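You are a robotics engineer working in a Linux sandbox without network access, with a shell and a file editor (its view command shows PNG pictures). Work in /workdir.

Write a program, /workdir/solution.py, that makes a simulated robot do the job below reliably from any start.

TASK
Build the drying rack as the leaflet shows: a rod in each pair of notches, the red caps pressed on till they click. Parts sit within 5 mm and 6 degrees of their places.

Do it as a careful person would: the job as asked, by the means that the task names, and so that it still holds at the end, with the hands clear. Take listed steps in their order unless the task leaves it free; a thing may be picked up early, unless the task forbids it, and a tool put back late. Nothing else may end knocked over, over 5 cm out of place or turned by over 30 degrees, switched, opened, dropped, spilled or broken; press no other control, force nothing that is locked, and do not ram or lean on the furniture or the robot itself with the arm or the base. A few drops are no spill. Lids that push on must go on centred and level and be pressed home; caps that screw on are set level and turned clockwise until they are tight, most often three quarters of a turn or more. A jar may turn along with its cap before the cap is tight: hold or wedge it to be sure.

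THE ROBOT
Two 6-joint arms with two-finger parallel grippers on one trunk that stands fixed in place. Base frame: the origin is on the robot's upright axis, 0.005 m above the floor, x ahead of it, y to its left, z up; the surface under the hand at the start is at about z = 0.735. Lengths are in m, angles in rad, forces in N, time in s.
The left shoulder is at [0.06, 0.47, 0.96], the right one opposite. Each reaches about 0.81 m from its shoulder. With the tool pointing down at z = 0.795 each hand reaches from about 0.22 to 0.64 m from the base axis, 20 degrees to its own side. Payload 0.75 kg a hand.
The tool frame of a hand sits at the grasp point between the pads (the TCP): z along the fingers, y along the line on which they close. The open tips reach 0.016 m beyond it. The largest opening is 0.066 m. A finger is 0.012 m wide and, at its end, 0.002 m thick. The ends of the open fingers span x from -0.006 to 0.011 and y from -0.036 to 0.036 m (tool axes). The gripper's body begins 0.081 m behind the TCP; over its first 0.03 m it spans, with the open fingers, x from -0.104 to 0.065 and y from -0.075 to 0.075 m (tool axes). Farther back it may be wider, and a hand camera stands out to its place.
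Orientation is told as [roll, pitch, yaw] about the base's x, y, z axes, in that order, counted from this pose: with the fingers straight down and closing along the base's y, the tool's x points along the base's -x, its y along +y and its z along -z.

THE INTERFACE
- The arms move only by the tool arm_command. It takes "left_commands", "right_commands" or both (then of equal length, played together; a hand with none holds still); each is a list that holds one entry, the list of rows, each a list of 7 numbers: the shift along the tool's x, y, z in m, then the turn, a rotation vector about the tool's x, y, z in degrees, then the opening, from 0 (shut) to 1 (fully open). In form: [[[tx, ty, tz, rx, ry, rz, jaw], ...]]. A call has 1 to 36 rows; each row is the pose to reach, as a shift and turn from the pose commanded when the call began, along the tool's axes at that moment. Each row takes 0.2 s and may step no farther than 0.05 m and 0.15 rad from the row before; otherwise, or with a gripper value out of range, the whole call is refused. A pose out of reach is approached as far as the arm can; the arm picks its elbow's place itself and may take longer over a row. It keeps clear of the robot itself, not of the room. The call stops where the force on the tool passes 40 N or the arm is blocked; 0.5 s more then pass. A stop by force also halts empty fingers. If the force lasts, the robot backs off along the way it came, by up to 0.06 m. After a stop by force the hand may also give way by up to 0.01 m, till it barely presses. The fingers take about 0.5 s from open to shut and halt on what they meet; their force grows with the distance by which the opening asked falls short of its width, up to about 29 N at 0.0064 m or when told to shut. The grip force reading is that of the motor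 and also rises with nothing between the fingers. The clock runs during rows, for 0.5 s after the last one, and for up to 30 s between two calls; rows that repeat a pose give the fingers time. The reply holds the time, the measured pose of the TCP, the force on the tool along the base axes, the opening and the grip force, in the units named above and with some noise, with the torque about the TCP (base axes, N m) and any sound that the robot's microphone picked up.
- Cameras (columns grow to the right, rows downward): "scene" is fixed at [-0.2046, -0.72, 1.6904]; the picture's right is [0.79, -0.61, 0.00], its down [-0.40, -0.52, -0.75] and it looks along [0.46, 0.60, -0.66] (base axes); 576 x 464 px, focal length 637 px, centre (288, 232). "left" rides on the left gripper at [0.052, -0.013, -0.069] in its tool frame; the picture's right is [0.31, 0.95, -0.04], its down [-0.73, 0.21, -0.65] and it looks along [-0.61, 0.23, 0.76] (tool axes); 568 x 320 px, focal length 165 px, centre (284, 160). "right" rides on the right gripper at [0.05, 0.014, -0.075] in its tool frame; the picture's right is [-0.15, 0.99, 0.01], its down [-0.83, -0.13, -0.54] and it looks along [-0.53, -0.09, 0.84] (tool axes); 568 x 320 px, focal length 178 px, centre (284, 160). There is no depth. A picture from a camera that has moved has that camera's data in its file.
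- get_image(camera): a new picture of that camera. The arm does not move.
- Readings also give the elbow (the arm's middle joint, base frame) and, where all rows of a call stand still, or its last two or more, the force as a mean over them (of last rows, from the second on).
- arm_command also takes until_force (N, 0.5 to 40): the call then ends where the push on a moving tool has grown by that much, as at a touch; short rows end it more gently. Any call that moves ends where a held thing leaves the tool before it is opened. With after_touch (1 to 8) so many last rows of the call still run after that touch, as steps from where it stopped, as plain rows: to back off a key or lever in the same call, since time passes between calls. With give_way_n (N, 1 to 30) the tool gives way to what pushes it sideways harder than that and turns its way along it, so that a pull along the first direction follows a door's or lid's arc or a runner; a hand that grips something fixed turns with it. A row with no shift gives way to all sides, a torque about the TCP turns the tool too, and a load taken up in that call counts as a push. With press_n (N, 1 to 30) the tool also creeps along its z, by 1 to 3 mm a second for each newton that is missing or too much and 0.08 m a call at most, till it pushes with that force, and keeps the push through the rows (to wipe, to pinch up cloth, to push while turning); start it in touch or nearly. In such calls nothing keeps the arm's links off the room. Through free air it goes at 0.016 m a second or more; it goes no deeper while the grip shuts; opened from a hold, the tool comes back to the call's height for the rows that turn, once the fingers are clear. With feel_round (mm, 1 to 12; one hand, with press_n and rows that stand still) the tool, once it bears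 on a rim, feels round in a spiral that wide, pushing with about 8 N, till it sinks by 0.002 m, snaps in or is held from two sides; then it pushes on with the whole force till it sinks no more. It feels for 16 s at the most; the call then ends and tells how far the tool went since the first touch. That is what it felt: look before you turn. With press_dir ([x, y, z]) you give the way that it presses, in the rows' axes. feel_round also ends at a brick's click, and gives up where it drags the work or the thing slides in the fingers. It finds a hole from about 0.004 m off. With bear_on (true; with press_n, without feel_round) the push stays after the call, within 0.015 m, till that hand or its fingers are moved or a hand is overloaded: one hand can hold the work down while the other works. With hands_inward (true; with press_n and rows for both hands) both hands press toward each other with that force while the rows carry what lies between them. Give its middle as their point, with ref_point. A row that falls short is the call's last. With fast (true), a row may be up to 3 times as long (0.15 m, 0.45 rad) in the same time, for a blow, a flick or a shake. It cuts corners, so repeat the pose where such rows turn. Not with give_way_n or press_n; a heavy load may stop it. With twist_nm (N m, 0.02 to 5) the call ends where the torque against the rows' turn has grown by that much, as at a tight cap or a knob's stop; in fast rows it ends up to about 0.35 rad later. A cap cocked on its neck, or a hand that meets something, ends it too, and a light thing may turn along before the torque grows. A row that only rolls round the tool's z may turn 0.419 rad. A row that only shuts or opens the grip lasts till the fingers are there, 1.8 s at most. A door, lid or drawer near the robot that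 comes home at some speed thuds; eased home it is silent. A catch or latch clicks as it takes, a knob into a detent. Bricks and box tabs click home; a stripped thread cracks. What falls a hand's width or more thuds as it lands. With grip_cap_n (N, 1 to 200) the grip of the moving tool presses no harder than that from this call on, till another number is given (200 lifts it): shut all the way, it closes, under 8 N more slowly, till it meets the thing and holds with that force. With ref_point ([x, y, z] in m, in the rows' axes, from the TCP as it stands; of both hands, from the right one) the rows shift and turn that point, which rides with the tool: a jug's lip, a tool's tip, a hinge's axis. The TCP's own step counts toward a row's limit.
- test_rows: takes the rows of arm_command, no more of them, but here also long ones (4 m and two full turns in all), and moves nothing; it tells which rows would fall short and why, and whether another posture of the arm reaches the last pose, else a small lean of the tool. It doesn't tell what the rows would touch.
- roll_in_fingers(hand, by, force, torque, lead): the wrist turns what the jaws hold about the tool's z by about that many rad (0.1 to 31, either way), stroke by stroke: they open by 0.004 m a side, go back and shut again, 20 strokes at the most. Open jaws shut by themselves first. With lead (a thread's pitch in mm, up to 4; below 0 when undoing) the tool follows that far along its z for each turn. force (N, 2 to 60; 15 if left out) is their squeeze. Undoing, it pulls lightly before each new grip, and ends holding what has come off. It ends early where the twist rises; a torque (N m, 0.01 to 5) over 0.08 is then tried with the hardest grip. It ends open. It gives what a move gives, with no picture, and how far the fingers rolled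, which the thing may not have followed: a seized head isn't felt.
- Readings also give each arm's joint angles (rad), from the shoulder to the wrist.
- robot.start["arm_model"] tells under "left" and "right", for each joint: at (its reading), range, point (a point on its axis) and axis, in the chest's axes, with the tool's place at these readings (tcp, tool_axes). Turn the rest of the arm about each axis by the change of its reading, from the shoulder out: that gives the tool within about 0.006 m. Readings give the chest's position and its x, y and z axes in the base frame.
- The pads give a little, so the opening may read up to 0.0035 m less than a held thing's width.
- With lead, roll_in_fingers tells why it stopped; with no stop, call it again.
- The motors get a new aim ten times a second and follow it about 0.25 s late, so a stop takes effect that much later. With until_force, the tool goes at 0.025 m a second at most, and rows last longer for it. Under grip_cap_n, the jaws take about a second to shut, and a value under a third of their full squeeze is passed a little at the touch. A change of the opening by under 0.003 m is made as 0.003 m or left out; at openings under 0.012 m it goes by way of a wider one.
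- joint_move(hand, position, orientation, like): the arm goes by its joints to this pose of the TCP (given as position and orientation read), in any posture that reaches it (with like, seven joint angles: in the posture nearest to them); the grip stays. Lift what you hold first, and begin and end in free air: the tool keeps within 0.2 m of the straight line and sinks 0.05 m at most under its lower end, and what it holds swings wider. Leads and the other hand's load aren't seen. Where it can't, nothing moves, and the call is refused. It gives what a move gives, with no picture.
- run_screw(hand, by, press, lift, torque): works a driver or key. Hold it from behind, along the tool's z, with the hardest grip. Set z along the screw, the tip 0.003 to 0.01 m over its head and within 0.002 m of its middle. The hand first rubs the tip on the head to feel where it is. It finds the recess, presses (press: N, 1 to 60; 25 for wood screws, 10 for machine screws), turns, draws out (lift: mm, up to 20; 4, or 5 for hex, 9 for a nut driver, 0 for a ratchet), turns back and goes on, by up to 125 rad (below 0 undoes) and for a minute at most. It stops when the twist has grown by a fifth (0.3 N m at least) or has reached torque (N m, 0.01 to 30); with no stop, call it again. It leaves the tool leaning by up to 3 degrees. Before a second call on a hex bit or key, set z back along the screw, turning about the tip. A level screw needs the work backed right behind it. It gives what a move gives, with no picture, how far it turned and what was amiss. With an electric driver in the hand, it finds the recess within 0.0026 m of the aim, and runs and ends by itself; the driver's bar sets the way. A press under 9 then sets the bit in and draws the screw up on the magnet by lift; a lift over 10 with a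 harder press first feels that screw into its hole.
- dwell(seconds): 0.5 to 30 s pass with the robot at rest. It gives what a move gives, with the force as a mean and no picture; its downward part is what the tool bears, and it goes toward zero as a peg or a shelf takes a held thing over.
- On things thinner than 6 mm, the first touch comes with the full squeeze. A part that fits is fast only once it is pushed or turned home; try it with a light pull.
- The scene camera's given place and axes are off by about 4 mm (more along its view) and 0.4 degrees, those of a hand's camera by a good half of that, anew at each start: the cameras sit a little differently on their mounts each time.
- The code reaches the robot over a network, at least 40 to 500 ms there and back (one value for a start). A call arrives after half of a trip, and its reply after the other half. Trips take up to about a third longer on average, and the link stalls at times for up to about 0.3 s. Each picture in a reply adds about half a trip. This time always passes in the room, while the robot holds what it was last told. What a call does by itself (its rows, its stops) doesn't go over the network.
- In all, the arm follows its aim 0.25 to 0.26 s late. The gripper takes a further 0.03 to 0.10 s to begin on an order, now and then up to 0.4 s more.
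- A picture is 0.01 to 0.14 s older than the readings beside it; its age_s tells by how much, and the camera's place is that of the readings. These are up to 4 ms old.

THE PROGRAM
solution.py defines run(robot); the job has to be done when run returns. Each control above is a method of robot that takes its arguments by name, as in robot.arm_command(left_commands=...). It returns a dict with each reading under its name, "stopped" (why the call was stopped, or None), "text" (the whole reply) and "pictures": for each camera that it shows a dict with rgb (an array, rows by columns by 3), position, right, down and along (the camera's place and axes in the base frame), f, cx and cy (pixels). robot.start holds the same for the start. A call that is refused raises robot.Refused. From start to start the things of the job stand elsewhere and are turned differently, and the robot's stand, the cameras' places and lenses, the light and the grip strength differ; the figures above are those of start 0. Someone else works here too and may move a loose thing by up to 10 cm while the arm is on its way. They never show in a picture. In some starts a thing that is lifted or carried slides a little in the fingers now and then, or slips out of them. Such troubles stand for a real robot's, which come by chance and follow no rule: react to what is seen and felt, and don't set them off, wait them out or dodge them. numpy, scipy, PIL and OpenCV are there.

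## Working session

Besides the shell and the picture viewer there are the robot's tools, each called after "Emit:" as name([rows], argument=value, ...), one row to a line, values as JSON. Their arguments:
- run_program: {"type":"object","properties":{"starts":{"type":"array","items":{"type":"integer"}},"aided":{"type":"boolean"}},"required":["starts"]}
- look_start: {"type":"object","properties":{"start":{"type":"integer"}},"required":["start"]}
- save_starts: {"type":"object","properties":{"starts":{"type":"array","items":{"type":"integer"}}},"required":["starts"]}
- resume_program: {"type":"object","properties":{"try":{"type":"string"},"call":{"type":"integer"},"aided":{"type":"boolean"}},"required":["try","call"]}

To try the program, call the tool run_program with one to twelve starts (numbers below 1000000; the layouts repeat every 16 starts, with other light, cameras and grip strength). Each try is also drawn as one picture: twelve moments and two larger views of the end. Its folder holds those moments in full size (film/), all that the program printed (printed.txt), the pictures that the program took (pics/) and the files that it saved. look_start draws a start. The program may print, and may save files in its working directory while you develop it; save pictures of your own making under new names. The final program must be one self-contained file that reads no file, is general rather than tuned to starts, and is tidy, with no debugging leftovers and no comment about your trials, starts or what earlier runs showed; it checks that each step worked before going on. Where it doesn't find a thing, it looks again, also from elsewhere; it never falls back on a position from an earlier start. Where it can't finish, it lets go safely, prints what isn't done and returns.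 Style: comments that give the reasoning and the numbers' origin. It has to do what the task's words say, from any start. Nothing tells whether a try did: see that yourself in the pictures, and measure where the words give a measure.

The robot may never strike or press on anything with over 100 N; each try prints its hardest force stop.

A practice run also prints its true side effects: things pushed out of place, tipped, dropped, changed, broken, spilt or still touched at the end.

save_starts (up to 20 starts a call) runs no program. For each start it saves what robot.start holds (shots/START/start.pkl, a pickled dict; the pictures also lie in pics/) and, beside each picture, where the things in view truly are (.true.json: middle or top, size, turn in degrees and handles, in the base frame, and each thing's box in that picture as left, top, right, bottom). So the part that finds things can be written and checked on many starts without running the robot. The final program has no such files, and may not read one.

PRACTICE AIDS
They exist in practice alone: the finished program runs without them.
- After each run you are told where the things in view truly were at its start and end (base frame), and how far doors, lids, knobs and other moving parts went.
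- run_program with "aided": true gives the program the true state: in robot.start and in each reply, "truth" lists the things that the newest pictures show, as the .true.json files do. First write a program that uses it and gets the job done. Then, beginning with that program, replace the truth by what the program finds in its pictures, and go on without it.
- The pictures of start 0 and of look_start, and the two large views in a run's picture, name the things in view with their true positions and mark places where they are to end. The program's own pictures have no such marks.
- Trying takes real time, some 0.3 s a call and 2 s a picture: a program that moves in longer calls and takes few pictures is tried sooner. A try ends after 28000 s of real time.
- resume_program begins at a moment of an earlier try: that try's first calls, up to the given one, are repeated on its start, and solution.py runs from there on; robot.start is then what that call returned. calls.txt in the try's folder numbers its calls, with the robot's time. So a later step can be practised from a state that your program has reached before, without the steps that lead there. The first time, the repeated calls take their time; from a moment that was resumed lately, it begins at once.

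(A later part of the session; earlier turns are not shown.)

```bash
cd /workdir && cat src/a_math.py src/b_arm.py src/c_parts.py
```

```text
import itertools
from collections import namedtuple

import cv2
import numpy as np
from scipy.spatial import ConvexHull, cKDTree
from scipy.spatial.transform import Rotation

MM, DEG = 1e-3, np.pi / 180
EX, EY, EZ = np.eye(3)
HANDS = ("left", "right")
OTHER = {"left": "right", "right": "left"}


# ---------------------------------------------------------------- geometry

def norm(v):
    return np.sqrt(np.sum(np.square(v), axis=-1))


def unit(v):
    return np.asarray(v) / np.maximum(norm(v), 1e-12)[..., None]


def wrap(angle, period=2 * np.pi):
    return (angle + period / 2) % period - period / 2


def rot(vector):
    return cv2.Rodrigues(np.array(vector, float))[0]


def rotvec(R):
    return Rotation.from_matrix(R).as_rotvec()


def pose(p=(0, 0, 0), R=np.eye(3)):
    """A 4 by 4 pose, or an array of them."""
    T = np.zeros(np.broadcast_shapes(np.shape(p)[:-1], np.shape(R)[:-2]) + (4, 4))
    T[..., :3, :3], T[..., :3, 3], T[..., 3, 3] = R, p, 1
    return T


def inv(T):
    return np.linalg.inv(T)


def apply(T, points):
    """Rows of points, taken from the frame of each pose to the outer frame."""
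    return np.asarray(points) @ T[..., :3, :3].swapaxes(-1, -2) + T[..., None, :3, 3]


def nudge(v):
    """The pose of a small motion: three shifts, then a rotation vector."""
    return pose(v[:3], rot(v[3:]))


def shifted(T, by):
    return pose(T[..., :3, 3] + by, T[..., :3, :3])


def gap(A, B):
    """Shift and turn, in the outer frame's axes, that take pose A to pose B."""
    return np.r_[B[:3, 3] - A[:3, 3], rotvec(B[:3, :3] @ A[:3, :3].T)]


def advanced(T, v):
    """The inverse of gap: advanced(A, gap(A, B)) is B."""
    return pose(T[:3, 3] + v[:3], rot(v[3:]) @ T[:3, :3])


def heading(v):
    return np.arctan2(v[1], v[0])


def swing(a, b):
    """The smallest rotation that takes direction a to direction b."""
    axis = np.cross(a, b)
    return rot(unit(axis) * np.arctan2(norm(axis), np.dot(a, b)))


def axes_along(z, x):
    """Rotations whose third axis is z and whose first is as near to x as can be."""
    z = unit(z)
    y = unit(np.cross(z, x))
    return np.stack(np.broadcast_arrays(np.cross(y, z), y, z), -1)


# ---------------------------------------------------------------- the arms' build

# Link lengths as in robot.start["arm_model"]. The joints are counted right-handed about z, y, y, z, y, z.
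SHOULDER = {"left": np.array([0.06, 0.47, 0.96]), "right": np.array([0.06, -0.47, 0.96])}
UPPER_ARM, FOREARM, WRIST = np.array([0.06, 0, 0.3]), 0.3, 0.2
# The model's ranges less a little. The elbow stays bent by 0.25 rad and the wrist by 0.12 rad, always
# to the same side, so that the robot's own choice of posture is the one that is reckoned with here.
JOINT_LOW = np.array([-2.0, -1.7, 0.45, -3.03, 0.12, -3.03])
JOINT_HIGH = np.array([2.0, 1.215, 2.95, 3.03, 2.18, 3.03])
# Kept free when planning, for the corrections that the pictures ask for later.
JOINT_SPARE = np.array([0.05, 0.04, 0.12, 0.15, 0.13, 0.15])


def turns(axis, angles):
    """Rotation matrices about one axis, for an array of angles."""
    K = np.cross(np.eye(3), axis)
    angles = np.asarray(angles)[..., None, None]
    return np.eye(3) + np.sin(angles) * K + (1 - np.cos(angles)) * (K @ K)


def forward(hand, q):
    """Poses of the upper arm, the forearm and the tool."""
    q = np.moveaxis(q, -1, 0)
    upper = turns(EZ, q[0]) @ turns(EY, q[1])
    fore = upper @ turns(EY, q[2]) @ turns(EZ, q[3])
    tool = fore @ turns(EY, q[4]) @ turns(EZ, q[5])
    elbow = SHOULDER[hand] + upper @ UPPER_ARM
    tcp = elbow + FOREARM * fore[..., 2] + WRIST * tool[..., 2]
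    return pose(SHOULDER[hand], upper), pose(elbow, fore), pose(tcp, tool)


def inverse(hand, T):
    """Joint angles for tool poses. A pose that is too far away gives a straight elbow."""
    w = T[..., :3, 3] - WRIST * T[..., :3, 2] - SHOULDER[hand]
    a, crook = norm(UPPER_ARM), np.arctan2(UPPER_ARM[0], UPPER_ARM[2])
    bend = np.arccos(np.clip((norm(w) ** 2 - a * a - FOREARM ** 2) / (2 * a * FOREARM), -1, 1))
    pan = np.arctan2(w[..., 1], w[..., 0])
    lift = (np.arctan2(norm(w[..., :2]), w[..., 2]) - crook
            - np.arctan2(FOREARM * np.sin(bend), a + FOREARM * np.cos(bend)))
    M = turns(EY, -lift - bend - crook) @ turns(EZ, -pan) @ T[..., :3, :3]
    return np.stack([pan, lift, bend + crook, np.arctan2(M[..., 1, 2], M[..., 0, 2]),
                     np.arccos(np.clip(M[..., 2, 2], -1, 1)), np.arctan2(M[..., 2, 1], -M[..., 2, 0])], -1)


def in_range(q, spare=1.0):
    return np.all((q > JOINT_LOW + spare * JOINT_SPARE) & (q < JOINT_HIGH - spare * JOINT_SPARE), -1)


def strain(q):
    """Grows from 0 to about 1 for each joint that nears the end of its range."""
    room = np.minimum(q - JOINT_LOW, JOINT_HIGH - q) / JOINT_SPARE
    return np.exp((1 - room.clip(1)) / 1.5).sum(-1)


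def jacobian(hand, q):
    """Shift and turn of the tool for a turn of each joint, 6 by 6."""
    upper, fore, tool = (T[:3].T for T in forward(hand, q))
    axes = np.array([EZ, upper[1], upper[1], fore[2], fore[1], tool[2]])
    points = np.array([upper[3], upper[3], fore[3], fore[3], tool[3] - WRIST * tool[2], tool[3]])
    return np.c_[np.cross(axes, tool[3] - points), axes].T


def solid(corners):
    """A convex body as 18 planes (outward normal, offset), repeated where it has fewer."""
    return np.resize(np.unique(ConvexHull(corners).equations.round(6) + 0.0, axis=0), (18, 4))


def box(low, high):
    return solid(list(itertools.product(*zip(low, high))))


def placed(solids, T, scale=1.0, grow=0.0):
    normals = solids[..., :3] @ T[:3, :3].T
    return np.concatenate([normals, (scale * solids[..., 3] - normals @ T[:3, 3] - grow)[..., None]], -1)


def outside(solids, points):
    """How far, at the least, each point is from the nearest of the solids."""
    return (np.tensordot(points, solids[..., :3], (-1, -1)) + solids[..., 3]).max(-1).min(-1)


def hidden(solids, eye, points):
    """Which of the points lie behind or in one of the solids, seen from the eye."""
    a = solids @ np.r_[eye, 1]
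    b = (points @ solids[..., :3].reshape(-1, 3).T).reshape(len(points), *a.shape) + solids[..., 3]
    i, j = np.nonzero(~((a > 0) & (b > 0)).any(-1))
    a, b = a[j], b[i, j]
    t = a / np.where(a == b, 1, a - b)
    through = np.where(a > 0, t, 0).max(-1) < np.where(b > 0, t, 1).min(-1)
    return np.bincount(i[through], minlength=len(points)) > 0


class Limb:
    """A convex piece of an arm, given by sections (z, x from, x to, y from, y to) in mm of its link's frame."""

    def __init__(self, link, sections, finger=0):
        self.link, self.finger = link, finger
        sections = np.array(sections) * MM
        skin = []
        for a, b in zip(sections, sections[1:]):
            for z, x0, x1, y0, y1 in np.linspace(a, b, int(abs(a[0] - b[0]) / 0.03) + 2):
                xs, ys = (np.linspace(u, v, int(abs(u - v) / 0.04) + 2) for u, v in ((x0, x1), (y0, y1)))
                skin += [(x, y * (finger or 1), z) for x in xs for y in ys if x in (x0, x1) or y in (y0, y1)]
        self.skin = np.unique(skin, axis=0)
        self.solid = solid(self.skin)
        self.middle = self.skin.mean(0)
        self.radius = norm(self.skin - self.middle).max()

    def frame(self, links, opening):
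        return links[self.link] @ pose(EY * self.finger * opening / 2) if self.finger else links[self.link]


def limbs(camera):
    """An arm's pieces: the sizes that the task tells, the rest measured in pictures. The camera comes last."""
    finger = [(16, -5, 8, 0, 2.5), (0, -11, 13, 0, 8), (-25, -19, 20, 0, 17), (-55, -28, 28, 0, 24),
              (-78, -28, 28, 0, 24)]
    x, y, z = camera / MM
    return [Limb(0, [(40, -30, 45, -45, 45), (325, -30, 85, -45, 45)]),
            Limb(1, [(-25, -50, 50, -50, 50), (110, -45, 45, -45, 45)]),
            Limb(1, [(110, -25, 25, -25, 25), (220, -28, 28, -48, 48), (322, -25, 25, -48, 48)]),
            Limb(2, finger, 1), Limb(2, finger, -1),
            Limb(2, [(-76, -28, 22, -75, 75), (-112, -28, 22, -75, 75)]),
            Limb(2, [(-112, -36, 30, -38, 38), (-160, -36, 36, -48, 48), (-220, -30, 30, -48, 48)]),
            Limb(2, [(-90, -100, -28, -24, 24), (-115, -113, -28, -24, 24), (-140, -108, -28, -24, 24)]),
            Limb(2, [(z + 12, 30, x + 15, y - 15, y + 15), (z - 22, 20, x + 15, y - 15, y + 15)])]


# The plate that the arms stand on, which may overhang the table, and the mast between them.
TRUNK = np.array([box((-0.3, -0.63, 0.8), (0.19, 0.63, 0.835)), box((-0.15, -0.05, 0.8), (0.05, 0.05, 1.4))])


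# ---------------------------------------------------------------- the kit

# Sizes in mm of the kit at scale 1, measured by fitting these models to close pictures from many sides.
# All parts share one scale, which is estimated anew in each run.
SOCKET_X, SOCKET_Y, SOCKET_TOP, SOCKET_FLOOR, MAT_TOP = 125, 82, 45, 17, 17
COLLAR, SHOULDER_HEIGHT, POST_LENGTH, CAP_HEIGHT = 90, 170, 196, 20
BAR, TOOTH, NOTCHES = 14, 22, (-54, -18, 18, 54)
# Hue in degrees and how far it may stray under a colour cast, least and most saturation, least brightness.
PAINTS = {"wood": (33, 22, 0.14, 2, 0.1), "yellow": (49, 19, 0.28, 2, 0.1), "teal": (172, 38, 0.17, 2, 0.07),
          "red": (5, 22, 0.38, 2, 0.04), "mint": (150, 80, 0.04, 0.42, 0.2), "white": (0, 200, -1, 0.33, 0.33)}


class Shape:
    """A part's edges (to fit pictures), solids (to hide what is behind) and balls (to keep clear of)."""

    def __init__(self, paint, length, width, lying, is_round=False):
        self.paint, self.length, self.width, self.is_round = paint, length * MM, width * MM, is_round
        self.lying = lying  # its pose, long side along x, about the middle of what is seen from above
        self.edges, self.solids, self.balls = np.zeros((0, 7)), np.zeros((0, 18, 4)), np.zeros((0, 4))
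        self.paints, self.telling = np.zeros(0, int), np.zeros(0)

    def mark(self, paint=None, telling=1):
        """Notes the paint beside the edges drawn last, and how much they do to tell the part from others."""
        count = len(self.edges) - len(self.paints)
        self.paints = np.r_[self.paints, [list(PAINTS).index(paint or self.paint)] * count]
        self.telling = np.r_[self.telling, [telling] * count]
        return self

    def line(self, a, b, flank=0):
        """Edge samples some 2.5 mm apart: place, step along the edge, and the radius if it is a tube's flank."""
        a, b = np.array(a, float), np.array(b, float)
        n = int(np.clip(norm(b - a) / 2.5, 2, 60))
        rows = [[*(a + t * (b - a)), *((b - a) / n), flank] for t in (np.arange(n) + 0.5) / n]
        self.edges = np.r_[self.edges, np.array(rows) * MM]

    def ring(self, z, r, x=0, y=0):
        n = int(8 + 2 * r)
        step = 2 * np.pi * r / n
        rows = [[x + r * c, y + r * s, z, -s * step, c * step, 0, 0] for c, s in circle(n)]
        self.edges = np.r_[self.edges, np.array(rows) * MM]

    def tube(self, z0, z1, r, x=0, y=0):
        for side in (-1, 1):
            self.line((x, y, z0), (x, y, z1), side * r)
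        self.fill(solid([(MM * (x + r * c), MM * (y + r * s), MM * z) for c, s in circle(12) for z in (z0, z1)]))

    def cone(self, *rims):
        """Between two rims, each given by height and radius."""
        for z, r in rims:
            self.ring(z, r)
        self.fill(solid([(MM * r * c, MM * r * s, MM * z) for c, s in circle(12) for z, r in rims]))

    def fill(self, body):
        self.solids = np.r_[self.solids, body[None]]

    def chain(self, a, b, r):
        n = int(norm(np.subtract(a, b)) / 9 + 1.9)
        self.balls = np.r_[self.balls, np.linspace((*a, r), (*b, r), n) * MM]

    def outline(self, eye):
        """The edge samples as seen from the eye, and for the flanks the direction outward."""
        points, r = self.edges[:, :3].copy(), self.edges[:, 6:]
        toward = (eye - points) * (1, 1, 0)
        sine = np.minimum(abs(r) / norm(toward)[:, None], 1)
        outward = sine * unit(toward) + np.sign(r) * np.sqrt(1 - sine ** 2) * np.cross(EZ, unit(toward))
        return points + abs(r) * outward, outward


def circle(n):
    angles = np.arange(n) * 2 * np.pi / n
    return np.c_[np.cos(angles), np.sin(angles)]


def base_shape():
    s = Shape("mint", 176, 210, pose(-MAT_TOP * MM * EZ, rot(90 * DEG * EZ)))
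    s.fill(box((-0.145, -0.1, 0), (0.145, 0.1, 0.016)))
    for i in (-1, 1):
        s.line((-105, 88 * i, MAT_TOP), (105, 88 * i, MAT_TOP))
        s.line((105 * i, -88, MAT_TOP), (105 * i, 88, MAT_TOP))
    s.mark()
    for i in (-1, 1):
        for z in (0.5, 15.5):
            s.line((-139, 100 * i, z), (139, 100 * i, z))
            s.line((145 * i, -94, z), (145 * i, 94, z))
        for y in (-SOCKET_Y, SOCKET_Y):
            x = i * SOCKET_X
            s.tube(16, SOCKET_TOP, 13, x, y)
            s.ring(SOCKET_TOP, 13, x, y)
            s.ring(SOCKET_TOP, 6.7, x, y)
            s.chain((x, y, 28), (x, y, 36), 14)
    return s.mark("white")


def rail_shape(paint, hole):
    s = Shape(paint, 188, 22, pose(-16 * MM * EZ))
    flanks = [(-66.9, -65.4)] + [(x + i * 6.8, x + i * 8.3) for x in NOTCHES for i in (-1, 1)] + [(66.9, 65.4)]
    profile = [(-94, 0), (-94, BAR)]
    for (foot0, top0), (foot1, top1) in zip(flanks[::2], flanks[1::2]):
        profile += [(foot0, BAR), (top0, TOOTH), (top1, TOOTH), (foot1, BAR)]
        s.fill(box((top0 * MM, -0.011, 0), (top1 * MM, 0.011, TOOTH * MM)))
    profile += [(94, BAR), (94, 0), (-94, 0)]
    s.fill(box((-0.094, -0.011, 0), (0.094, 0.011, BAR * MM)))
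    for (x0, z0), (x1, z1) in zip(profile, profile[1:]):
        s.line((x1, -11, z1), (x1, 11, z1))
        for y in (-11, 11):
            s.line((x0, y, z0), (x1, y, z1))
    for i in (-1, 1):
        s.ring(BAR, hole, i * SOCKET_Y)
        s.chain((-88, 4.5 * i, 7), (88, 4.5 * i, 7), 7)
        s.chain((-62, 7 * i, 18), (62, 7 * i, 18), 4.5)
    return s.mark()


def post_shape():
    s = Shape("wood", 190, 14, pose(-95 * MM * EX, rot(90 * DEG * EY)), True)
    s.tube(1.6, COLLAR - 4, 7)
    s.tube(COLLAR, SHOULDER_HEIGHT - 1.3, 7)
    s.mark()  # long flanks are found in any wood grain, too: the ends and the collar are what tells
    s.cone((0, 5.4), (1.6, 7))
    s.tube(COLLAR - 4, COLLAR, 11)
    s.ring(COLLAR - 4, 11)
    s.ring(COLLAR, 11)
    s.cone((SHOULDER_HEIGHT - 1.3, 7), (SHOULDER_HEIGHT, 5.7))
    s.cone((POST_LENGTH - 2.2, 4.5), (POST_LENGTH, 2.5))
    s.mark(telling=2.5)
    s.tube(SHOULDER_HEIGHT, POST_LENGTH - 2.2, 4.5)
    s.chain((0, 0, 5), (0, 0, 165), 7.5)
    s.chain((0, 0, 87), (0, 0, 87), 11)
    s.chain((0, 0, 176), (0, 0, 192), 5)
    return s.mark(telling=8)  # only the pin shows which way round it lies


def rod_shape():
    s = Shape("wood", 284, 12, pose(R=rot(90 * DEG * EY)), True)
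    s.tube(-138, 138, 6)
    s.mark()
    s.chain((0, 0, -135), (0, 0, 135), 6.5)
    for i in (-1, 1):
        s.ring(138 * i, 6)
        s.ring(138 * i, 9)
        s.tube(138 * i, 146 * i, 9)
        s.cone((146 * i, 9), (150 * i, 5))
        s.chain((0, 0, 143 * i), (0, 0, 143 * i), 9)
    return s.mark("white", 4)


def cap_shape():
    s = Shape("red", 20, 22, pose(-13 * MM * EZ), True)
    s.ring(0.3, 11)
    s.tube(0, 15.5, 11)
    s.cone((15.5, 11), (CAP_HEIGHT, 7))
    s.chain((0, 0, 9), (0, 0, 9), 12)
    return s.mark()


SHAPES = {"base": base_shape(), "post": post_shape(), "rod": rod_shape(), "cap": cap_shape(),
          "teal rail": rail_shape("teal", 7.3), "yellow rail": rail_shape("yellow", 4.8)}
KIT = {"base": 1, "teal rail": 2, "yellow rail": 2, "cap": 4, "rod": 8, "post": 4}
```

```bash
cd /workdir && cat src/d_belief.py; cat src/h_seats.py
```

```text
# ---------------------------------------------------------------- what is known, and how well

def spread(shift_mm, turn_deg):
    """Six standard deviations from one or three of each sort."""
    return np.r_[np.ones(3) * shift_mm * MM, np.ones(3) * turn_deg * DEG]


def both(R):
    """Turns a shift and a rotation vector alike."""
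    return np.kron(np.eye(2), R)


def carried(J, lever):
    """How a point moves that rides, at the end of the lever, on a frame that moves by J."""
    return np.r_[J[:3] + np.cross(J[3:].T, lever).T, J[3:]]


class Thing:
    """A part of the kit. Its pose is told in its parent's frame: the table's, a hand's or the base's."""

    def __init__(self, kind):
        self.kind, self.parent, self.local = kind, None, None

    @property
    def shape(self):
        return SHAPES[self.kind]

    @property
    def is_known(self):
        return self.parent.is_known if isinstance(self.parent, Thing) else self.parent is not None


class Belief:
    """One Kalman filter over the parts' poses and the errors of the arms and cameras.

    The readings are off by degrees, the fits have some 0.4 mm of play. But nearly all of the error
    stays the same through a run (joint zeros, sag, mounts), so every picture helps to take it out.
    """

    PLAY = spread(0.6, 0.18)  # what is left after that, and changes with the posture

    def __init__(self):
        self.things = [Thing(kind) for kind, count in KIT.items() for _ in range(count)]
        self.base = self.things[0]
        # The spreads are those that the task tells for sizes, stand, cameras and readings.
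        prior = {"scale": [0.04], "table": [0.008], "scene": spread((4, 4, 8), 0.4)}
        for hand in HANDS:
            prior[hand, "zero"] = np.array([1.3, 1.3, 1.5, 2, 2, 2]) * DEG
            prior[hand, "sag"] = np.array([0, 1, 1.5, 3, 3, 0]) * DEG  # per metre of lever
            prior[hand, "stand"] = np.full(3, 3.5 * MM)
            prior[hand, "mount"] = spread(2.5, 0.3)
            prior[hand, "play"] = self.PLAY
        prior.update({thing: np.zeros(6) for thing in self.things})
        ends = np.cumsum([len(v) for v in prior.values()])
        self.slot = {name: slice(end - len(v), end) for (name, v), end in zip(prior.items(), ends)}
        self.prior = np.concatenate(list(prior.values()))
        self.x, self.P = np.zeros(ends[-1]), np.diag(self.prior ** 2)
        self.reading = {}  # each arm's joint angles
        self.opening = {}  # of each hand
        self.mount = {}    # each camera's given pose: on its tool, or in the room
        self.limbs = {}
        self.bound_for = {hand: [] for hand in HANDS}  # postures that the other arm has to leave room for
        self.leaflet = np.zeros((0, 18, 4))

    def __getitem__(self, name):
        return self.x[self.slot[name]]

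    @property
    def scale(self):
        return np.exp(self["scale"][0])

    @property
    def table(self):
        return 0.738 + self["table"][0]

    def sag(self, hand, q):
        """True less read joint angles, near this posture."""
        return self[hand, "zero"] + self[hand, "sag"] * jacobian(hand, q)[2]

    def posture(self, hand):
        return self.reading[hand] + self.sag(hand, self.reading[hand])

    def reading_for(self, hand, T):
        """What the joints will read when the tool truly is at T."""
        q = inverse(hand, shifted(T @ inv(nudge(self[hand, "play"])), -self[hand, "stand"]))
        return q - self.sag(hand, q - self[hand, "zero"])

    def read(self, hand, q):
        """Takes in new joint angles. The farther the arm went, the less is known of its play."""
        keep = np.exp(-norm(q - self.reading.get(hand, q)) / 0.4)
        s = self.slot[hand, "play"]
        self.x[s] *= keep
        self.P[s] *= keep
        self.P[:, s] *= keep
        self.P[s, s] += np.diag((1 - keep ** 2) * self.PLAY ** 2)
        self.reading[hand] = q

    def frame(self, what):
        """The pose of the table, a tool or a thing, and how it shifts and turns with the state."""
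        J = np.zeros((6, len(self.x)))
        if what == "table":
            J[2, self.slot["table"]] = 1
            return pose(self.table * EZ), J
        if what in HANDS:
            q = self.posture(what)
            joints = jacobian(what, q)
            J[:, self.slot[what, "zero"]], J[:, self.slot[what, "sag"]] = joints, joints * joints[2]
            J[:3, self.slot[what, "stand"]] = np.eye(3)
            return self.child(shifted(forward(what, q)[2], self[what, "stand"]), J, (what, "play"))
        return self.child(*self.frame(what.parent), what, what.local)

    def child(self, T, J, name, local=np.eye(4)):
        C = T @ local @ nudge(self[name])
        J = carried(J, C[:3, 3] - T[:3, 3])
        J[:, self.slot[name]] = both(C[:3, :3])
        return C, J

    def camera(self, name):
        if name == "scene":
            return self.child(self.mount[name], np.zeros((6, len(self.x))), name)
        return self.child(*self.frame(name), (name, "mount"), self.mount[name])

    def where(self, what):
        return self.frame(what)[0]

    def relative(self, camera, thing):
        """A thing's pose before a camera, and how that (in its own axes) and its size go with the state."""
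        (C, Jc), (T, J) = self.camera(camera), self.frame(thing)
        G = both(T[:3, :3].T) @ (J - carried(Jc, T[:3, 3] - C[:3, 3]))
        return inv(C) @ T, np.r_[G, np.eye(1, len(self.x), self.slot["scale"].start)]

    def learn(self, G, S, information, pull):
        """The Kalman update, from the normal equations of a fit whose unknowns had the covariance S."""
        PG = self.P @ G.T
        gain = PG @ inv(np.eye(len(G)) + information @ S)
        self.x = self.x + gain @ pull
        self.P = self.P - gain @ information @ PG.T
        self.P = (self.P + self.P.T) / 2
        for thing in self.known():
            thing.local = thing.local @ nudge(self[thing])
            self.x[self.slot[thing]] = 0

    def put(self, thing, parent, T, sigma, frame=None):
        """Starts afresh with a thing: it is at T, give or take sigma, and goes with the parent."""
        s = self.slot[thing]
        self.P[s] = self.P[:, s] = 0
        thing.parent, thing.local = parent, inv(self.where(parent)) @ T
        self.doubt(thing, sigma, frame)

    def doubt(self, thing, sigma, frame=None):
        """The thing may have moved by sigma along and about a frame's axes; without one, about its own middle."""
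        T, frame = self.where(thing), pose(self.middle(thing)) if frame is None else frame
        A = both(T[:3, :3].T) @ carried(both(frame[:3, :3]) * sigma, T[:3, 3] - frame[:3, 3])
        A[5] *= not thing.shape.is_round  # a spin that can't be seen is left alone
        self.P[self.slot[thing], self.slot[thing]] += A @ A.T

    def unsettle(self, thing, times=1.0):
        """Allows for the small moves that go unnoticed: a slide between the pads, a nudge on the table."""
        if thing.parent in HANDS:
            self.doubt(thing, times * spread((3, 0.3, 2), (0.3, 3, 0.3)), self.where(thing.parent))
        elif thing is self.base:
            self.doubt(thing, times * spread((2, 2, 0), (0, 0, 0.5)))
        else:
            self.doubt(thing, times * spread((1.5, 1.5, 1), 0.8))

    def loosen(self, hand):
        """Under a changed load the slack in an arm's gears falls differently."""
        s = self.slot[hand, "play"]
        self.P[s, s] += np.diag(spread(1.5, 0.4) ** 2)

    def uncertainty(self, a, b, point):
        """Covariance of the offset between two things, where they meet."""
        Ja, Jb = (carried(J, point - T[:3, 3])[:3] for T, J in (self.frame(a), self.frame(b)))
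        return (Ja - Jb) @ self.P @ (Ja - Jb).T

    def known(self):
        return [thing for thing in self.things if thing.is_known]

    def missing(self, kind):
        return [thing for thing in self.on(None) if thing.kind == kind]

    def on(self, parent):
        return [thing for thing in self.things if thing.parent == parent]

    def balls(self, thing, T=None):
        balls = thing.shape.balls * self.scale
        return np.c_[apply(self.where(thing) if T is None else T, balls[:, :3]), balls[:, 3]]

    def middle(self, thing):
        return self.balls(thing)[:, :3].mean(0)

    def landmarks(self, thing, T=None):
        """Some points along the top of a thing, for a camera to aim at."""
        balls = self.balls(thing, T)
        balls = balls[np.linspace(0, len(balls) - 1, 12).astype(int)]
        return balls[:, :3] + balls[:, 3:] * EZ

    def arm_solids(self, hand, grow, q=None, camera=True):
        links = forward(hand, self.posture(hand) if q is None else q)
        links = [shifted(T, self[hand, "stand"]) for T in links]
        return [placed(limb.solid[None], limb.frame(links, self.opening[hand]), 1, grow * (1 if limb.finger else 3))
                for limb in self.limbs[hand][:None if camera else -1]]

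    def arm_balls(self, hand, q=None, opening=None):
        links = forward(hand, self.posture(hand) if q is None else q)
        return np.concatenate([np.c_[apply(limb.frame(links, opening or self.opening[hand]), limb.skin)
                                     + self[hand, "stand"], np.full(len(limb.skin), 0.002 if limb.finger else 0.01)]
                               for limb in self.limbs[hand]])

    def solids(self, things):
        return np.concatenate([TRUNK[:0]] + [placed(thing.shape.solids, self.where(thing), self.scale, -0.3 * MM)
                                             for thing in things])

    def screens(self, camera, but=(), q=None):
        """All that can hide something from a camera. The arms are grown a little, to keep off their outlines."""
        solids = [self.solids(thing for thing in self.known() if thing not in but)]
        for hand in HANDS:
            solids += self.arm_solids(hand, MM, q, False) if hand == camera else self.arm_solids(hand, 2 * MM)
        return np.concatenate([*solids, TRUNK])


# ---------------------------------------------------------------- where the parts go

class Seat:
    """The place of one part, told by the points at which it rests on the parts before it.

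    mates: pairs of a seat and a point (mm) of its part. ledges: the heights (mm) above the end position at
    which the part can catch on its way down. leeway: how far (mm) to the side it may be and still go in.
    force: the push (N) that takes it home.
    """

    def __init__(self, kind, mates=(), ledges=(0,), leeway=3.5, force=2.5, upright=np.eye(3)):
        self.kind, self.mates, self.force, self.upright = kind, mates, force, upright
        self.ledges, self.leeway = np.array(ledges) * MM, leeway * MM
        self.rest = 0.0055 if kind == "cap" and ledges[0] else 0  # a cap is only started on its pin, and pressed later
        self.part, self.done, self.setbacks = None, False, 0

    @property
    def bearers(self):
        return [seat.part for seat, _ in self.mates]

    @property
    def hover(self):
        return self.ledges[0] + 0.03

    def points(self, belief, lift=0.0):
        """Where the part meets its bearers when it is so far above the end. Posts guide it along their own axes."""
        guided = min(lift, self.ledges[0])
        return np.array([apply(belief.where(seat.part), [np.array(point) * MM * belief.scale + guided * EZ])[0]
                         for seat, point in self.mates]) + (lift - guided) * EZ

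    def pose(self, belief, lift=0.0, like=None):
        """The part's pose there. Of the orientations that are as good, the one nearest to like."""
        points = self.points(belief, lift)
        span = points[-1] - points[0]
        if like is not None and len(points) == 2:
            span = span * np.sign(span @ like[:, 2 if self.kind == "rod" else 0] + 1e-9)
        R = self.upright if len(points) == 1 else axes_along(span, EZ) if self.kind == "rod" else axes_along(EZ, span)
        if like is not None and SHAPES[self.kind].is_round:
            R = swing(like[:, 2], R[:, 2]) @ like
        return pose(points.mean(0), R)

    def misfit(self, belief, part):
        """How high a part is at each bearer, how far to the side of its way at the most, and how much it is turned."""
        T = belief.where(part)
        lift = T[2, 3] - self.pose(belief)[2, 3]
        wanted, points = self.pose(belief, lift, T[:3, :3]), self.points(belief, lift)
        off = apply(T @ inv(wanted), points) - points
        return lift + off[:, 2], norm(off[:, :2]).max(), norm(gap(wanted, T)[3:])

    def holds_home(self, belief, part):
        """The task allows 5 mm and 6 degrees; the rest is left for what the pictures get wrong."""
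        heights, aside, turn = self.misfit(belief, part)
        return -5 * MM < heights.min() and heights.max() < 3 * MM and aside < 3.6 * MM and turn < 5 * DEG


def rack(belief):
    """The seats, in the leaflet's steps. Within a step the far ones come first, so that nothing is reached over."""
    base = Seat("base")
    base.part = belief.base
    ends = [[Seat("post", [(base, (x, y, SOCKET_FLOOR))], [SOCKET_TOP - SOCKET_FLOOR], 2, 9)
             for y in (-SOCKET_Y, SOCKET_Y)] for x in (-SOCKET_X, SOCKET_X)]
    posts = ends[0] + ends[1]
    teal = [Seat("teal rail", [(post, (0, 0, COLLAR)) for post in pair],
                 [POST_LENGTH - COLLAR, SHOULDER_HEIGHT - COLLAR], 2.4, 5) for pair in ends]
    yellow = [Seat("yellow rail", [(post, (0, 0, SHOULDER_HEIGHT)) for post in pair],
                   [POST_LENGTH - SHOULDER_HEIGHT], 2.4, 5) for pair in ends]
    caps = [Seat("cap", [(post, (0, 0, SHOULDER_HEIGHT + BAR))], [POST_LENGTH - SHOULDER_HEIGHT - BAR], 2.2, 9)
            for post in posts]
    lower, upper = ([Seat("rod", [(rail, (x, 0, BAR + 6)) for rail in rails], [TOOTH - BAR], 2.4, 3) for x in NOTCHES]
                    for rails in (teal, yellow))
    return [posts, teal, lower, yellow, caps, upper]
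```

```bash
cd /workdir && cat src/e_vision.py
```

```text
# ---------------------------------------------------------------- seeing

OPPONENTS = np.float32([[0.33, 1, 0.5], [0.33, -1, 0.5], [0.33, 0, -1]])  # brightness and two colour differences
DICE = np.random.default_rng(0)

Fit = namedtuple("Fit", "support weakest length share pose update")


def soft(x):
    return np.clip(0.5 + x, 0, 1)


def agreement(slopes, angle):
    """1 where the colour changes only along the angle, 0.25 where it has no direction, 0 where only across."""
    cosine = (slopes[..., 1] * np.cos(2 * angle) + slopes[..., 2] * np.sin(2 * angle)) / (slopes[..., 0] + 1e-3)
    return np.square((1 + cosine) / 2)


class View:
    """One picture, with the maps that are drawn from it."""

    def __init__(self, camera, picture):
        self.camera, self.rgb, self.f = camera, np.array(picture["rgb"]), picture["f"]
        self.centre = np.array([picture["cx"], picture["cy"]]) - 0.5
        self.size = np.array(self.rgb.shape[1::-1])
        u, _, v = np.linalg.svd(np.c_[picture["right"], picture["down"], picture["along"]])
        self.given = pose(picture["position"], u @ v)
        smooth = cv2.GaussianBlur(self.rgb.astype(np.float32), (0, 0), 0.6)
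        self.colour = smooth @ OPPONENTS
        h, s, v = cv2.split(cv2.cvtColor(smooth / 255, cv2.COLOR_RGB2HSV))
        self.paint = {name: soft((stray - abs(wrap(h - hue, 360))) / 8) * soft(2 * (s - pale) / abs(pale))
                      * soft((rich - s) * 10) * soft((v - dark) * 10)
                      for name, (hue, stray, pale, rich, dark) in PAINTS.items()}
        self.near_paint = np.array([cv2.dilate(like, np.ones((5, 5))) for like in self.paint.values()])
        gx, gy = cv2.Sobel(self.colour, -1, 1, 0) / 8, cv2.Sobel(self.colour, -1, 0, 1) / 8
        xx, xy, yy = (np.einsum("ijk,ijk->ij", a, b) for a, b in ((gx, gx), (gx, gy), (gy, gy)))
        self.slopes = np.dstack([xx + yy, xx - yy, 2 * xy])  # squared, and as a vector at twice their angle
        self.grain = 3 + 1.5 * np.percentile(xx + yy, 40)    # squared slope that noise and texture make
        self.maps = {}

    def project(self, points):
        return points[..., :2] / np.maximum(points[..., 2:], 1e-6) * self.f + self.centre

    def pixels(self, uv):
        return np.moveaxis(np.rint(uv).clip(0, self.size - 1).astype(int), -1, 0)

    def shows(self, points, border=3):
        uv = self.project(points)
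        return np.all((uv > border) & (uv < self.size - 1 - border), -1) & (points[..., 2] > 0.02)

    def ridges(self, blur):
        """Edge strength in eight directions, blurred, less that of the surroundings so that clutter doesn't draw."""
        if blur not in self.maps:
            power = self.slopes[..., 0]
            strength = np.sqrt(power) / (np.sqrt(power) + 8)
            layers = [strength * agreement(self.slopes, np.float32(i * np.pi / 8)) ** 2 for i in range(8)]
            self.maps[blur] = blur * np.array([cv2.GaussianBlur(a, (0, 0), blur) - cv2.blur(a, (8 * blur + 5,) * 2)
                                               for a in layers])
        return self.maps[blur]

    def edges_near(self, uv, normal, reach, paints):
        """For each place, how far along its normal the likeliest edge lies, and how much that one counts."""
        steps = np.arange(-reach - 1, reach + 1.01, 0.5)
        grid = (uv[:, None] + steps[:, None] * normal[:, None]).astype(np.float32)
        along = np.float32(normal[:, None, ::-1] * (1, -1))
        profile = sum(cv2.remap(self.colour, grid + i * along, None, cv2.INTER_CUBIC, borderMode=cv2.BORDER_REPLICATE)
                      for i in (-1, 0, 1)) / 3
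        slope = norm(profile[:, 2:] - profile[:, :-2])
        a, b, c = slope[:, :-2], slope[:, 1:-1], slope[:, 2:]
        peak = (b >= a) & (b > c)
        offset = steps[2:-2] + peak * 0.25 * (a - c) / np.minimum(a - 2 * b + c, -1e-6)
        x, y = self.pixels(grid[:, 2:-2])
        lined_up = agreement(cv2.remap(self.slopes, grid[:, 2:-2], None, cv2.INTER_LINEAR), heading(normal.T)[:, None])
        worth = peak * self.near_paint[paints[:, None], y, x] * soft(2 * lined_up - 1) * b ** 2 / (b ** 2 + self.grain)
        best = np.arange(len(uv)), (worth * b ** 0.35 * np.exp(-2 * (offset / reach) ** 2)).argmax(1)
        return offset[best], worth[best]


class Fitter:
    """Lays a thing's edges onto one picture, starting from where it is believed to be.

    The unknowns are its pose (6) and size, a shift of the picture (2) and a swelling of round flanks.
    The last three, and a little of the others, stand for what shading and blur do to all edges alike.
    """

    SLACK = np.r_[spread(0.12, 0.04), 0.002, 0.15, 0.15, 0.5]

    def __init__(self, belief, view, thing):
        self.belief, self.view, self.thing = belief, view, thing
        self.T, G = belief.relative(view.camera, thing)
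        self.G = np.pad(G, ((0, 3), (0, 0)))
        self.S = self.G @ belief.P @ self.G.T + np.diag(self.SLACK ** 2)
        self.u = np.zeros(10)

    def model(self):
        T, size = self.T @ nudge(self.u[:6]), self.belief.scale * np.exp(self.u[6])
        return T, size, inv(T)[:3, 3] / size

    def choose_visible(self):
        belief, shape = self.belief, self.thing.shape
        T, size, eye = self.model()
        points = shape.outline(eye)[0]
        framed = self.view.shows(apply(T, points * size))
        if framed.sum() < 8:
            return False
        facing = ~hidden(placed(shape.solids, pose(), 1, -0.2 * MM), eye, points)
        seen = np.flatnonzero(framed & facing)
        # What stands in front has moved by its share of the correction found so far.
        kept, belief.x = belief.x, belief.x + belief.P @ self.G.T @ np.linalg.solve(self.S, self.u)
        C = belief.camera(self.view.camera)[0]
        rays = apply(C @ T, points[seen] * size) - C[:3, 3]
        lost = hidden(belief.screens(self.view.camera, [self.thing]), C[:3, 3], C[:3, 3] + rays)
        # An outline doesn't show against a part of the same paint.
        alike = [other for other in belief.known() if other is not self.thing and other.shape.paint == shape.paint]
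        lost |= hidden(belief.solids(alike), C[:3, 3], C[:3, 3] + 4 * rays)
        belief.x, self.seen = kept, seen[~lost]
        self.paints, self.telling = shape.paints[self.seen], shape.telling[self.seen]
        self.share = self.telling.sum() / max(1, shape.telling[facing].sum())
        return len(self.seen) >= 8

    def samples(self):
        """Pixels, normals and lengths of the visible edge samples, and how the pixels go with the unknowns."""
        T, size, eye = self.model()
        points, outward = (a[self.seen] for a in self.thing.shape.outline(eye))
        points, steps = points * size, self.thing.shape.edges[self.seen, 3:6] * size
        ahead = apply(T, points)
        depth = ahead[:, 2, None, None]
        D = self.view.f / depth * (T[:2, :3] - ahead[:, :2, None] / depth * T[2, :3])
        step, swell = (D @ steps[..., None])[..., 0], unit((D @ outward[..., None])[..., 0])
        J = np.concatenate([D, np.cross(points[:, None], D), D @ points[..., None],
                            np.tile(np.eye(2), (len(D), 1, 1)), swell[..., None]], -1)
        uv = self.view.project(ahead) + J[..., 7:] @ self.u[7:]
        return uv, unit(step[:, ::-1] * (-1, 1)), norm(step), J

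    def search(self):
        """Breeds guesses against ever sharper edge maps, where the doubt is more than a pixel."""
        uv, normal, length, J = self.samples()
        weight = length.clip(0, 4) * self.telling
        pick = DICE.choice(len(uv), 200, p=weight / weight.sum())
        root = np.linalg.cholesky(self.S)
        uv, J, layer = uv[pick], J[pick] @ root, np.rint(heading(normal[pick].T) * 8 / np.pi).astype(int) % 8
        doubt = np.sqrt(np.square(J).sum((1, 2)).mean())
        if doubt < 1.3:
            return
        guesses = DICE.normal(size=(2500, 10)) * np.linspace(0, 2.6, 2500)[:, None] ** 0.5
        for blur in [b for b in (4, 4, 2, 2, 1, 1) if b < 0.5 * doubt or b == 1]:
            x, y = self.view.pixels(uv + np.tensordot(guesses, J, (1, 2)))
            paint = 0.3 + 0.7 * self.view.near_paint[self.paints[pick], y, x]
            score = (self.view.ridges(blur)[layer, y, x] * paint).mean(1) - 0.002 * norm(guesses) ** 2
            best = guesses[np.argsort(-score)[:40]]
            a, b, c = best[DICE.integers(40, size=(3, 1000))]
            guesses = a + 0.6 * DICE.random((1000, 1)) * (b - c) + DICE.normal(size=a.shape) * 0.5 * blur / doubt
            guesses[:40] = best
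        self.u = root @ best[0]

    def run(self):
        """The fit, or None if the thing isn't in sight. Of its edges, share are in sight and support there."""
        if not self.choose_visible():
            return None
        self.search()
        if self.u.any() and not self.choose_visible():
            return None
        for reach in (4, 4, 3, 3, 2, 2, 2):
            uv, normal, length, J = self.samples()
            J = np.einsum("ni,nij->nj", normal, J)
            offset, worth = self.view.edges_near(uv, normal, reach, self.paints)
            weight = (length / 3).clip(0, 1) * worth / (1 + (4 * offset / reach) ** 2) ** 1.5
            weight *= 1 / 0.45 ** 2 / (1 + weight.sum() / 100)  # 0.45 px each, and neighbours err together
            information, pull = J.T @ (weight[:, None] * J), J.T @ (weight * (offset + J @ self.u))
            self.u = self.S @ np.linalg.solve(np.eye(10) + information @ self.S, pull)
        there, length = worth * np.exp(-offset ** 4), length.clip(1e-3, 5)
        support = np.average(there, weights=length * self.telling)
        weakest = min(np.average(there, weights=length * (self.telling == sort)) for sort in set(self.telling))
        surprise = self.u @ np.linalg.solve(self.S, self.u)
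        return Fit(support - 0.003 * max(0, surprise - 12), weakest, length.sum(), self.share,
                   self.belief.where(self.thing) @ nudge(self.u[:6]), (self.G, self.S, information, pull))


def bars(belief, view, kind, count):
    """Poses in which a lying part of this kind might be seen: bars of its paint and size that stand out sideways."""
    shape = SHAPES[kind]
    C = belief.camera(view.camera)[0]
    length, width = shape.length * belief.scale, shape.width * belief.scale
    across = min(width / 4, 0.008)
    along = max(length / 32, across)
    flank, n = round((width / 2 + max(0.004, 0.06 * width)) / across), round(length / along) // 2 * 2 + 1
    # The scene camera is searched over all that the arms reach, a hand's camera in the 0.35 m before it.
    middle, radius = ((0.5, 0), 0.72) if view.camera == "scene" else (C[:2, 3] + 0.1 * C[:2, 2], 0.35)
    middle = np.r_[middle, belief.table + 0.02]
    lens = np.array([[view.f, 0, view.centre[0]], [0, view.f, view.centre[1]], [0, 0, 1]])
    picture = np.dstack([view.colour, view.paint[shape.paint]]).astype(np.float32)
    size = int(2 * radius / along), int(2 * radius / across)
    peaks = []
    for yaw in np.arange(0, np.pi, np.pi / 3 if kind == "cap" else min(0.6 * width / length, 0.1)):
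        R = rot(yaw * EZ)
        grid = pose(middle, R) @ np.array([[along, 0, -radius], [0, across, -radius], [0, 0, 0], [0, 0, 1]])
        H = lens @ (inv(C) @ grid)[:3]
        top = cv2.warpPerspective(picture, H, size, flags=cv2.INTER_LINEAR | cv2.WARP_INVERSE_MAP)
        top = cv2.blur(top, (n // 12 * 2 + 1, 1))
        before = H[2, 0] * np.arange(size[0]) + H[2, 1] * np.arange(size[1])[:, None] + H[2, 2] > 0.03
        sides = [(top - np.roll(top, i * flank, 0))[..., :3] for i in (-1, 1)]
        contrast = np.sqrt(np.einsum("ijk,ijk->ij", *sides).clip(0))
        bar = before * cv2.blur(top[..., 3], (1, flank // 2 * 2 + 1)) * contrast / (contrast + 12)
        beyond = cv2.blur(bar, (5, 1))
        score = cv2.blur(bar, (n, 1)) - 0.4 * (np.roll(beyond, n // 2 + 3, 1) + np.roll(beyond, -(n // 2) - 3, 1))
        for j, i in zip(*np.nonzero((score > 0.15) & (score == cv2.dilate(score, np.ones((2 * flank - 1, n)))))):
            peaks.append((score[j, i], (grid @ (i, j, 1))[:3], R))
    kept = []
    for _, p, R in sorted(peaks, key=lambda peak: -peak[0])[:1000]:
        within_reach = p[0] > 0.19 and min(norm((p - s)[:2]) for s in SHOULDER.values()) < 0.82
        twin = any(np.all(abs((p - T[:3, 3]) @ T[:3, :2]) < (length * 0.6, width * 0.8))
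                   and (kind != "base" or abs(R[:, 0] @ T[:3, 0]) > 0.97) for T in kept)
        if within_reach and not twin and len(kept) < count:
            kept.append(pose(p, R))
    if kind in ("post", "rod"):
        # These lie in rows, and the one next to the tray's rim hardly stands out.
        for other in (thing for thing in belief.on("table") if thing.kind == kind):
            R = axes_along(EZ, belief.where(other)[:3, 2])
            kept += [pose(belief.middle(other) + side * R[:, 1], R) for side in (-0.036, 0.036)]
    ways = (0, np.pi) if kind == "post" else (0,)
    return [T @ pose(R=rot(way * EZ)) @ sized(shape.lying, belief.scale) for T in kept for way in ways]


def sized(T, scale):
    return pose(T[..., :3, 3] * scale, T[..., :3, :3])


def apart(balls, others):
    """The gap between two sets of balls; below zero where they overlap."""
    return (norm(balls[:, None, :3] - others[:, :3]) - balls[:, 3:] - others[:, 3]).min(initial=1.0)


def trial(belief, view, thing, T):
    """Fits a missing thing as if it lay about at T. None where that place is taken or out of sight."""
    def taken(T, share):
        core = belief.balls(thing, T) * (1, 1, 1, share)
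        return any(apart(core, belief.balls(other)) < 0 for other in belief.known())

    if taken(T, 0.2):
        return None
    frame = T @ inv(sized(thing.shape.lying, belief.scale))
    if thing is belief.base:
        belief.put(thing, "table", shifted(T, (belief.table - T[2, 3]) * EZ), spread((12, 12, 0), (0, 0, 5)), frame)
    else:
        belief.put(thing, "table", T, spread((4 + 45 * thing.shape.length, 4, 4), (1, 1, 2)), frame)
    fit = Fitter(belief, view, thing).run()
    thing.parent = None
    return fit if fit and fit.length > 25 and not taken(fit.pose, 0.6) else None


def sightings(belief, view, thing):
    """Where a picture may show a missing thing, the likeliest place first."""
    fits = [trial(belief, view, thing, T) for T in bars(belief, view, thing.kind, 2 * KIT[thing.kind] + 10)]
    return sorted((fit for fit in fits if fit and fit.support > 0.35), key=lambda fit: -fit.support - fit.weakest)


def find(belief, view, kind, support, share):
    """Takes the missing parts of a kind that a picture shows beyond doubt into the belief. Tells how many."""
    missing = belief.missing(kind)
    count = len(missing)
    for first in sightings(belief, view, missing[0]) if missing else []:
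        fit = trial(belief, view, missing[0], first.pose) if missing else None
        if fit and fit.support > max(support, first.support - 0.06) and fit.weakest > 0.28 and fit.share > share:
            missing.pop(0).parent = "table"
            belief.learn(*fit.update)
    return count - len(missing)
```

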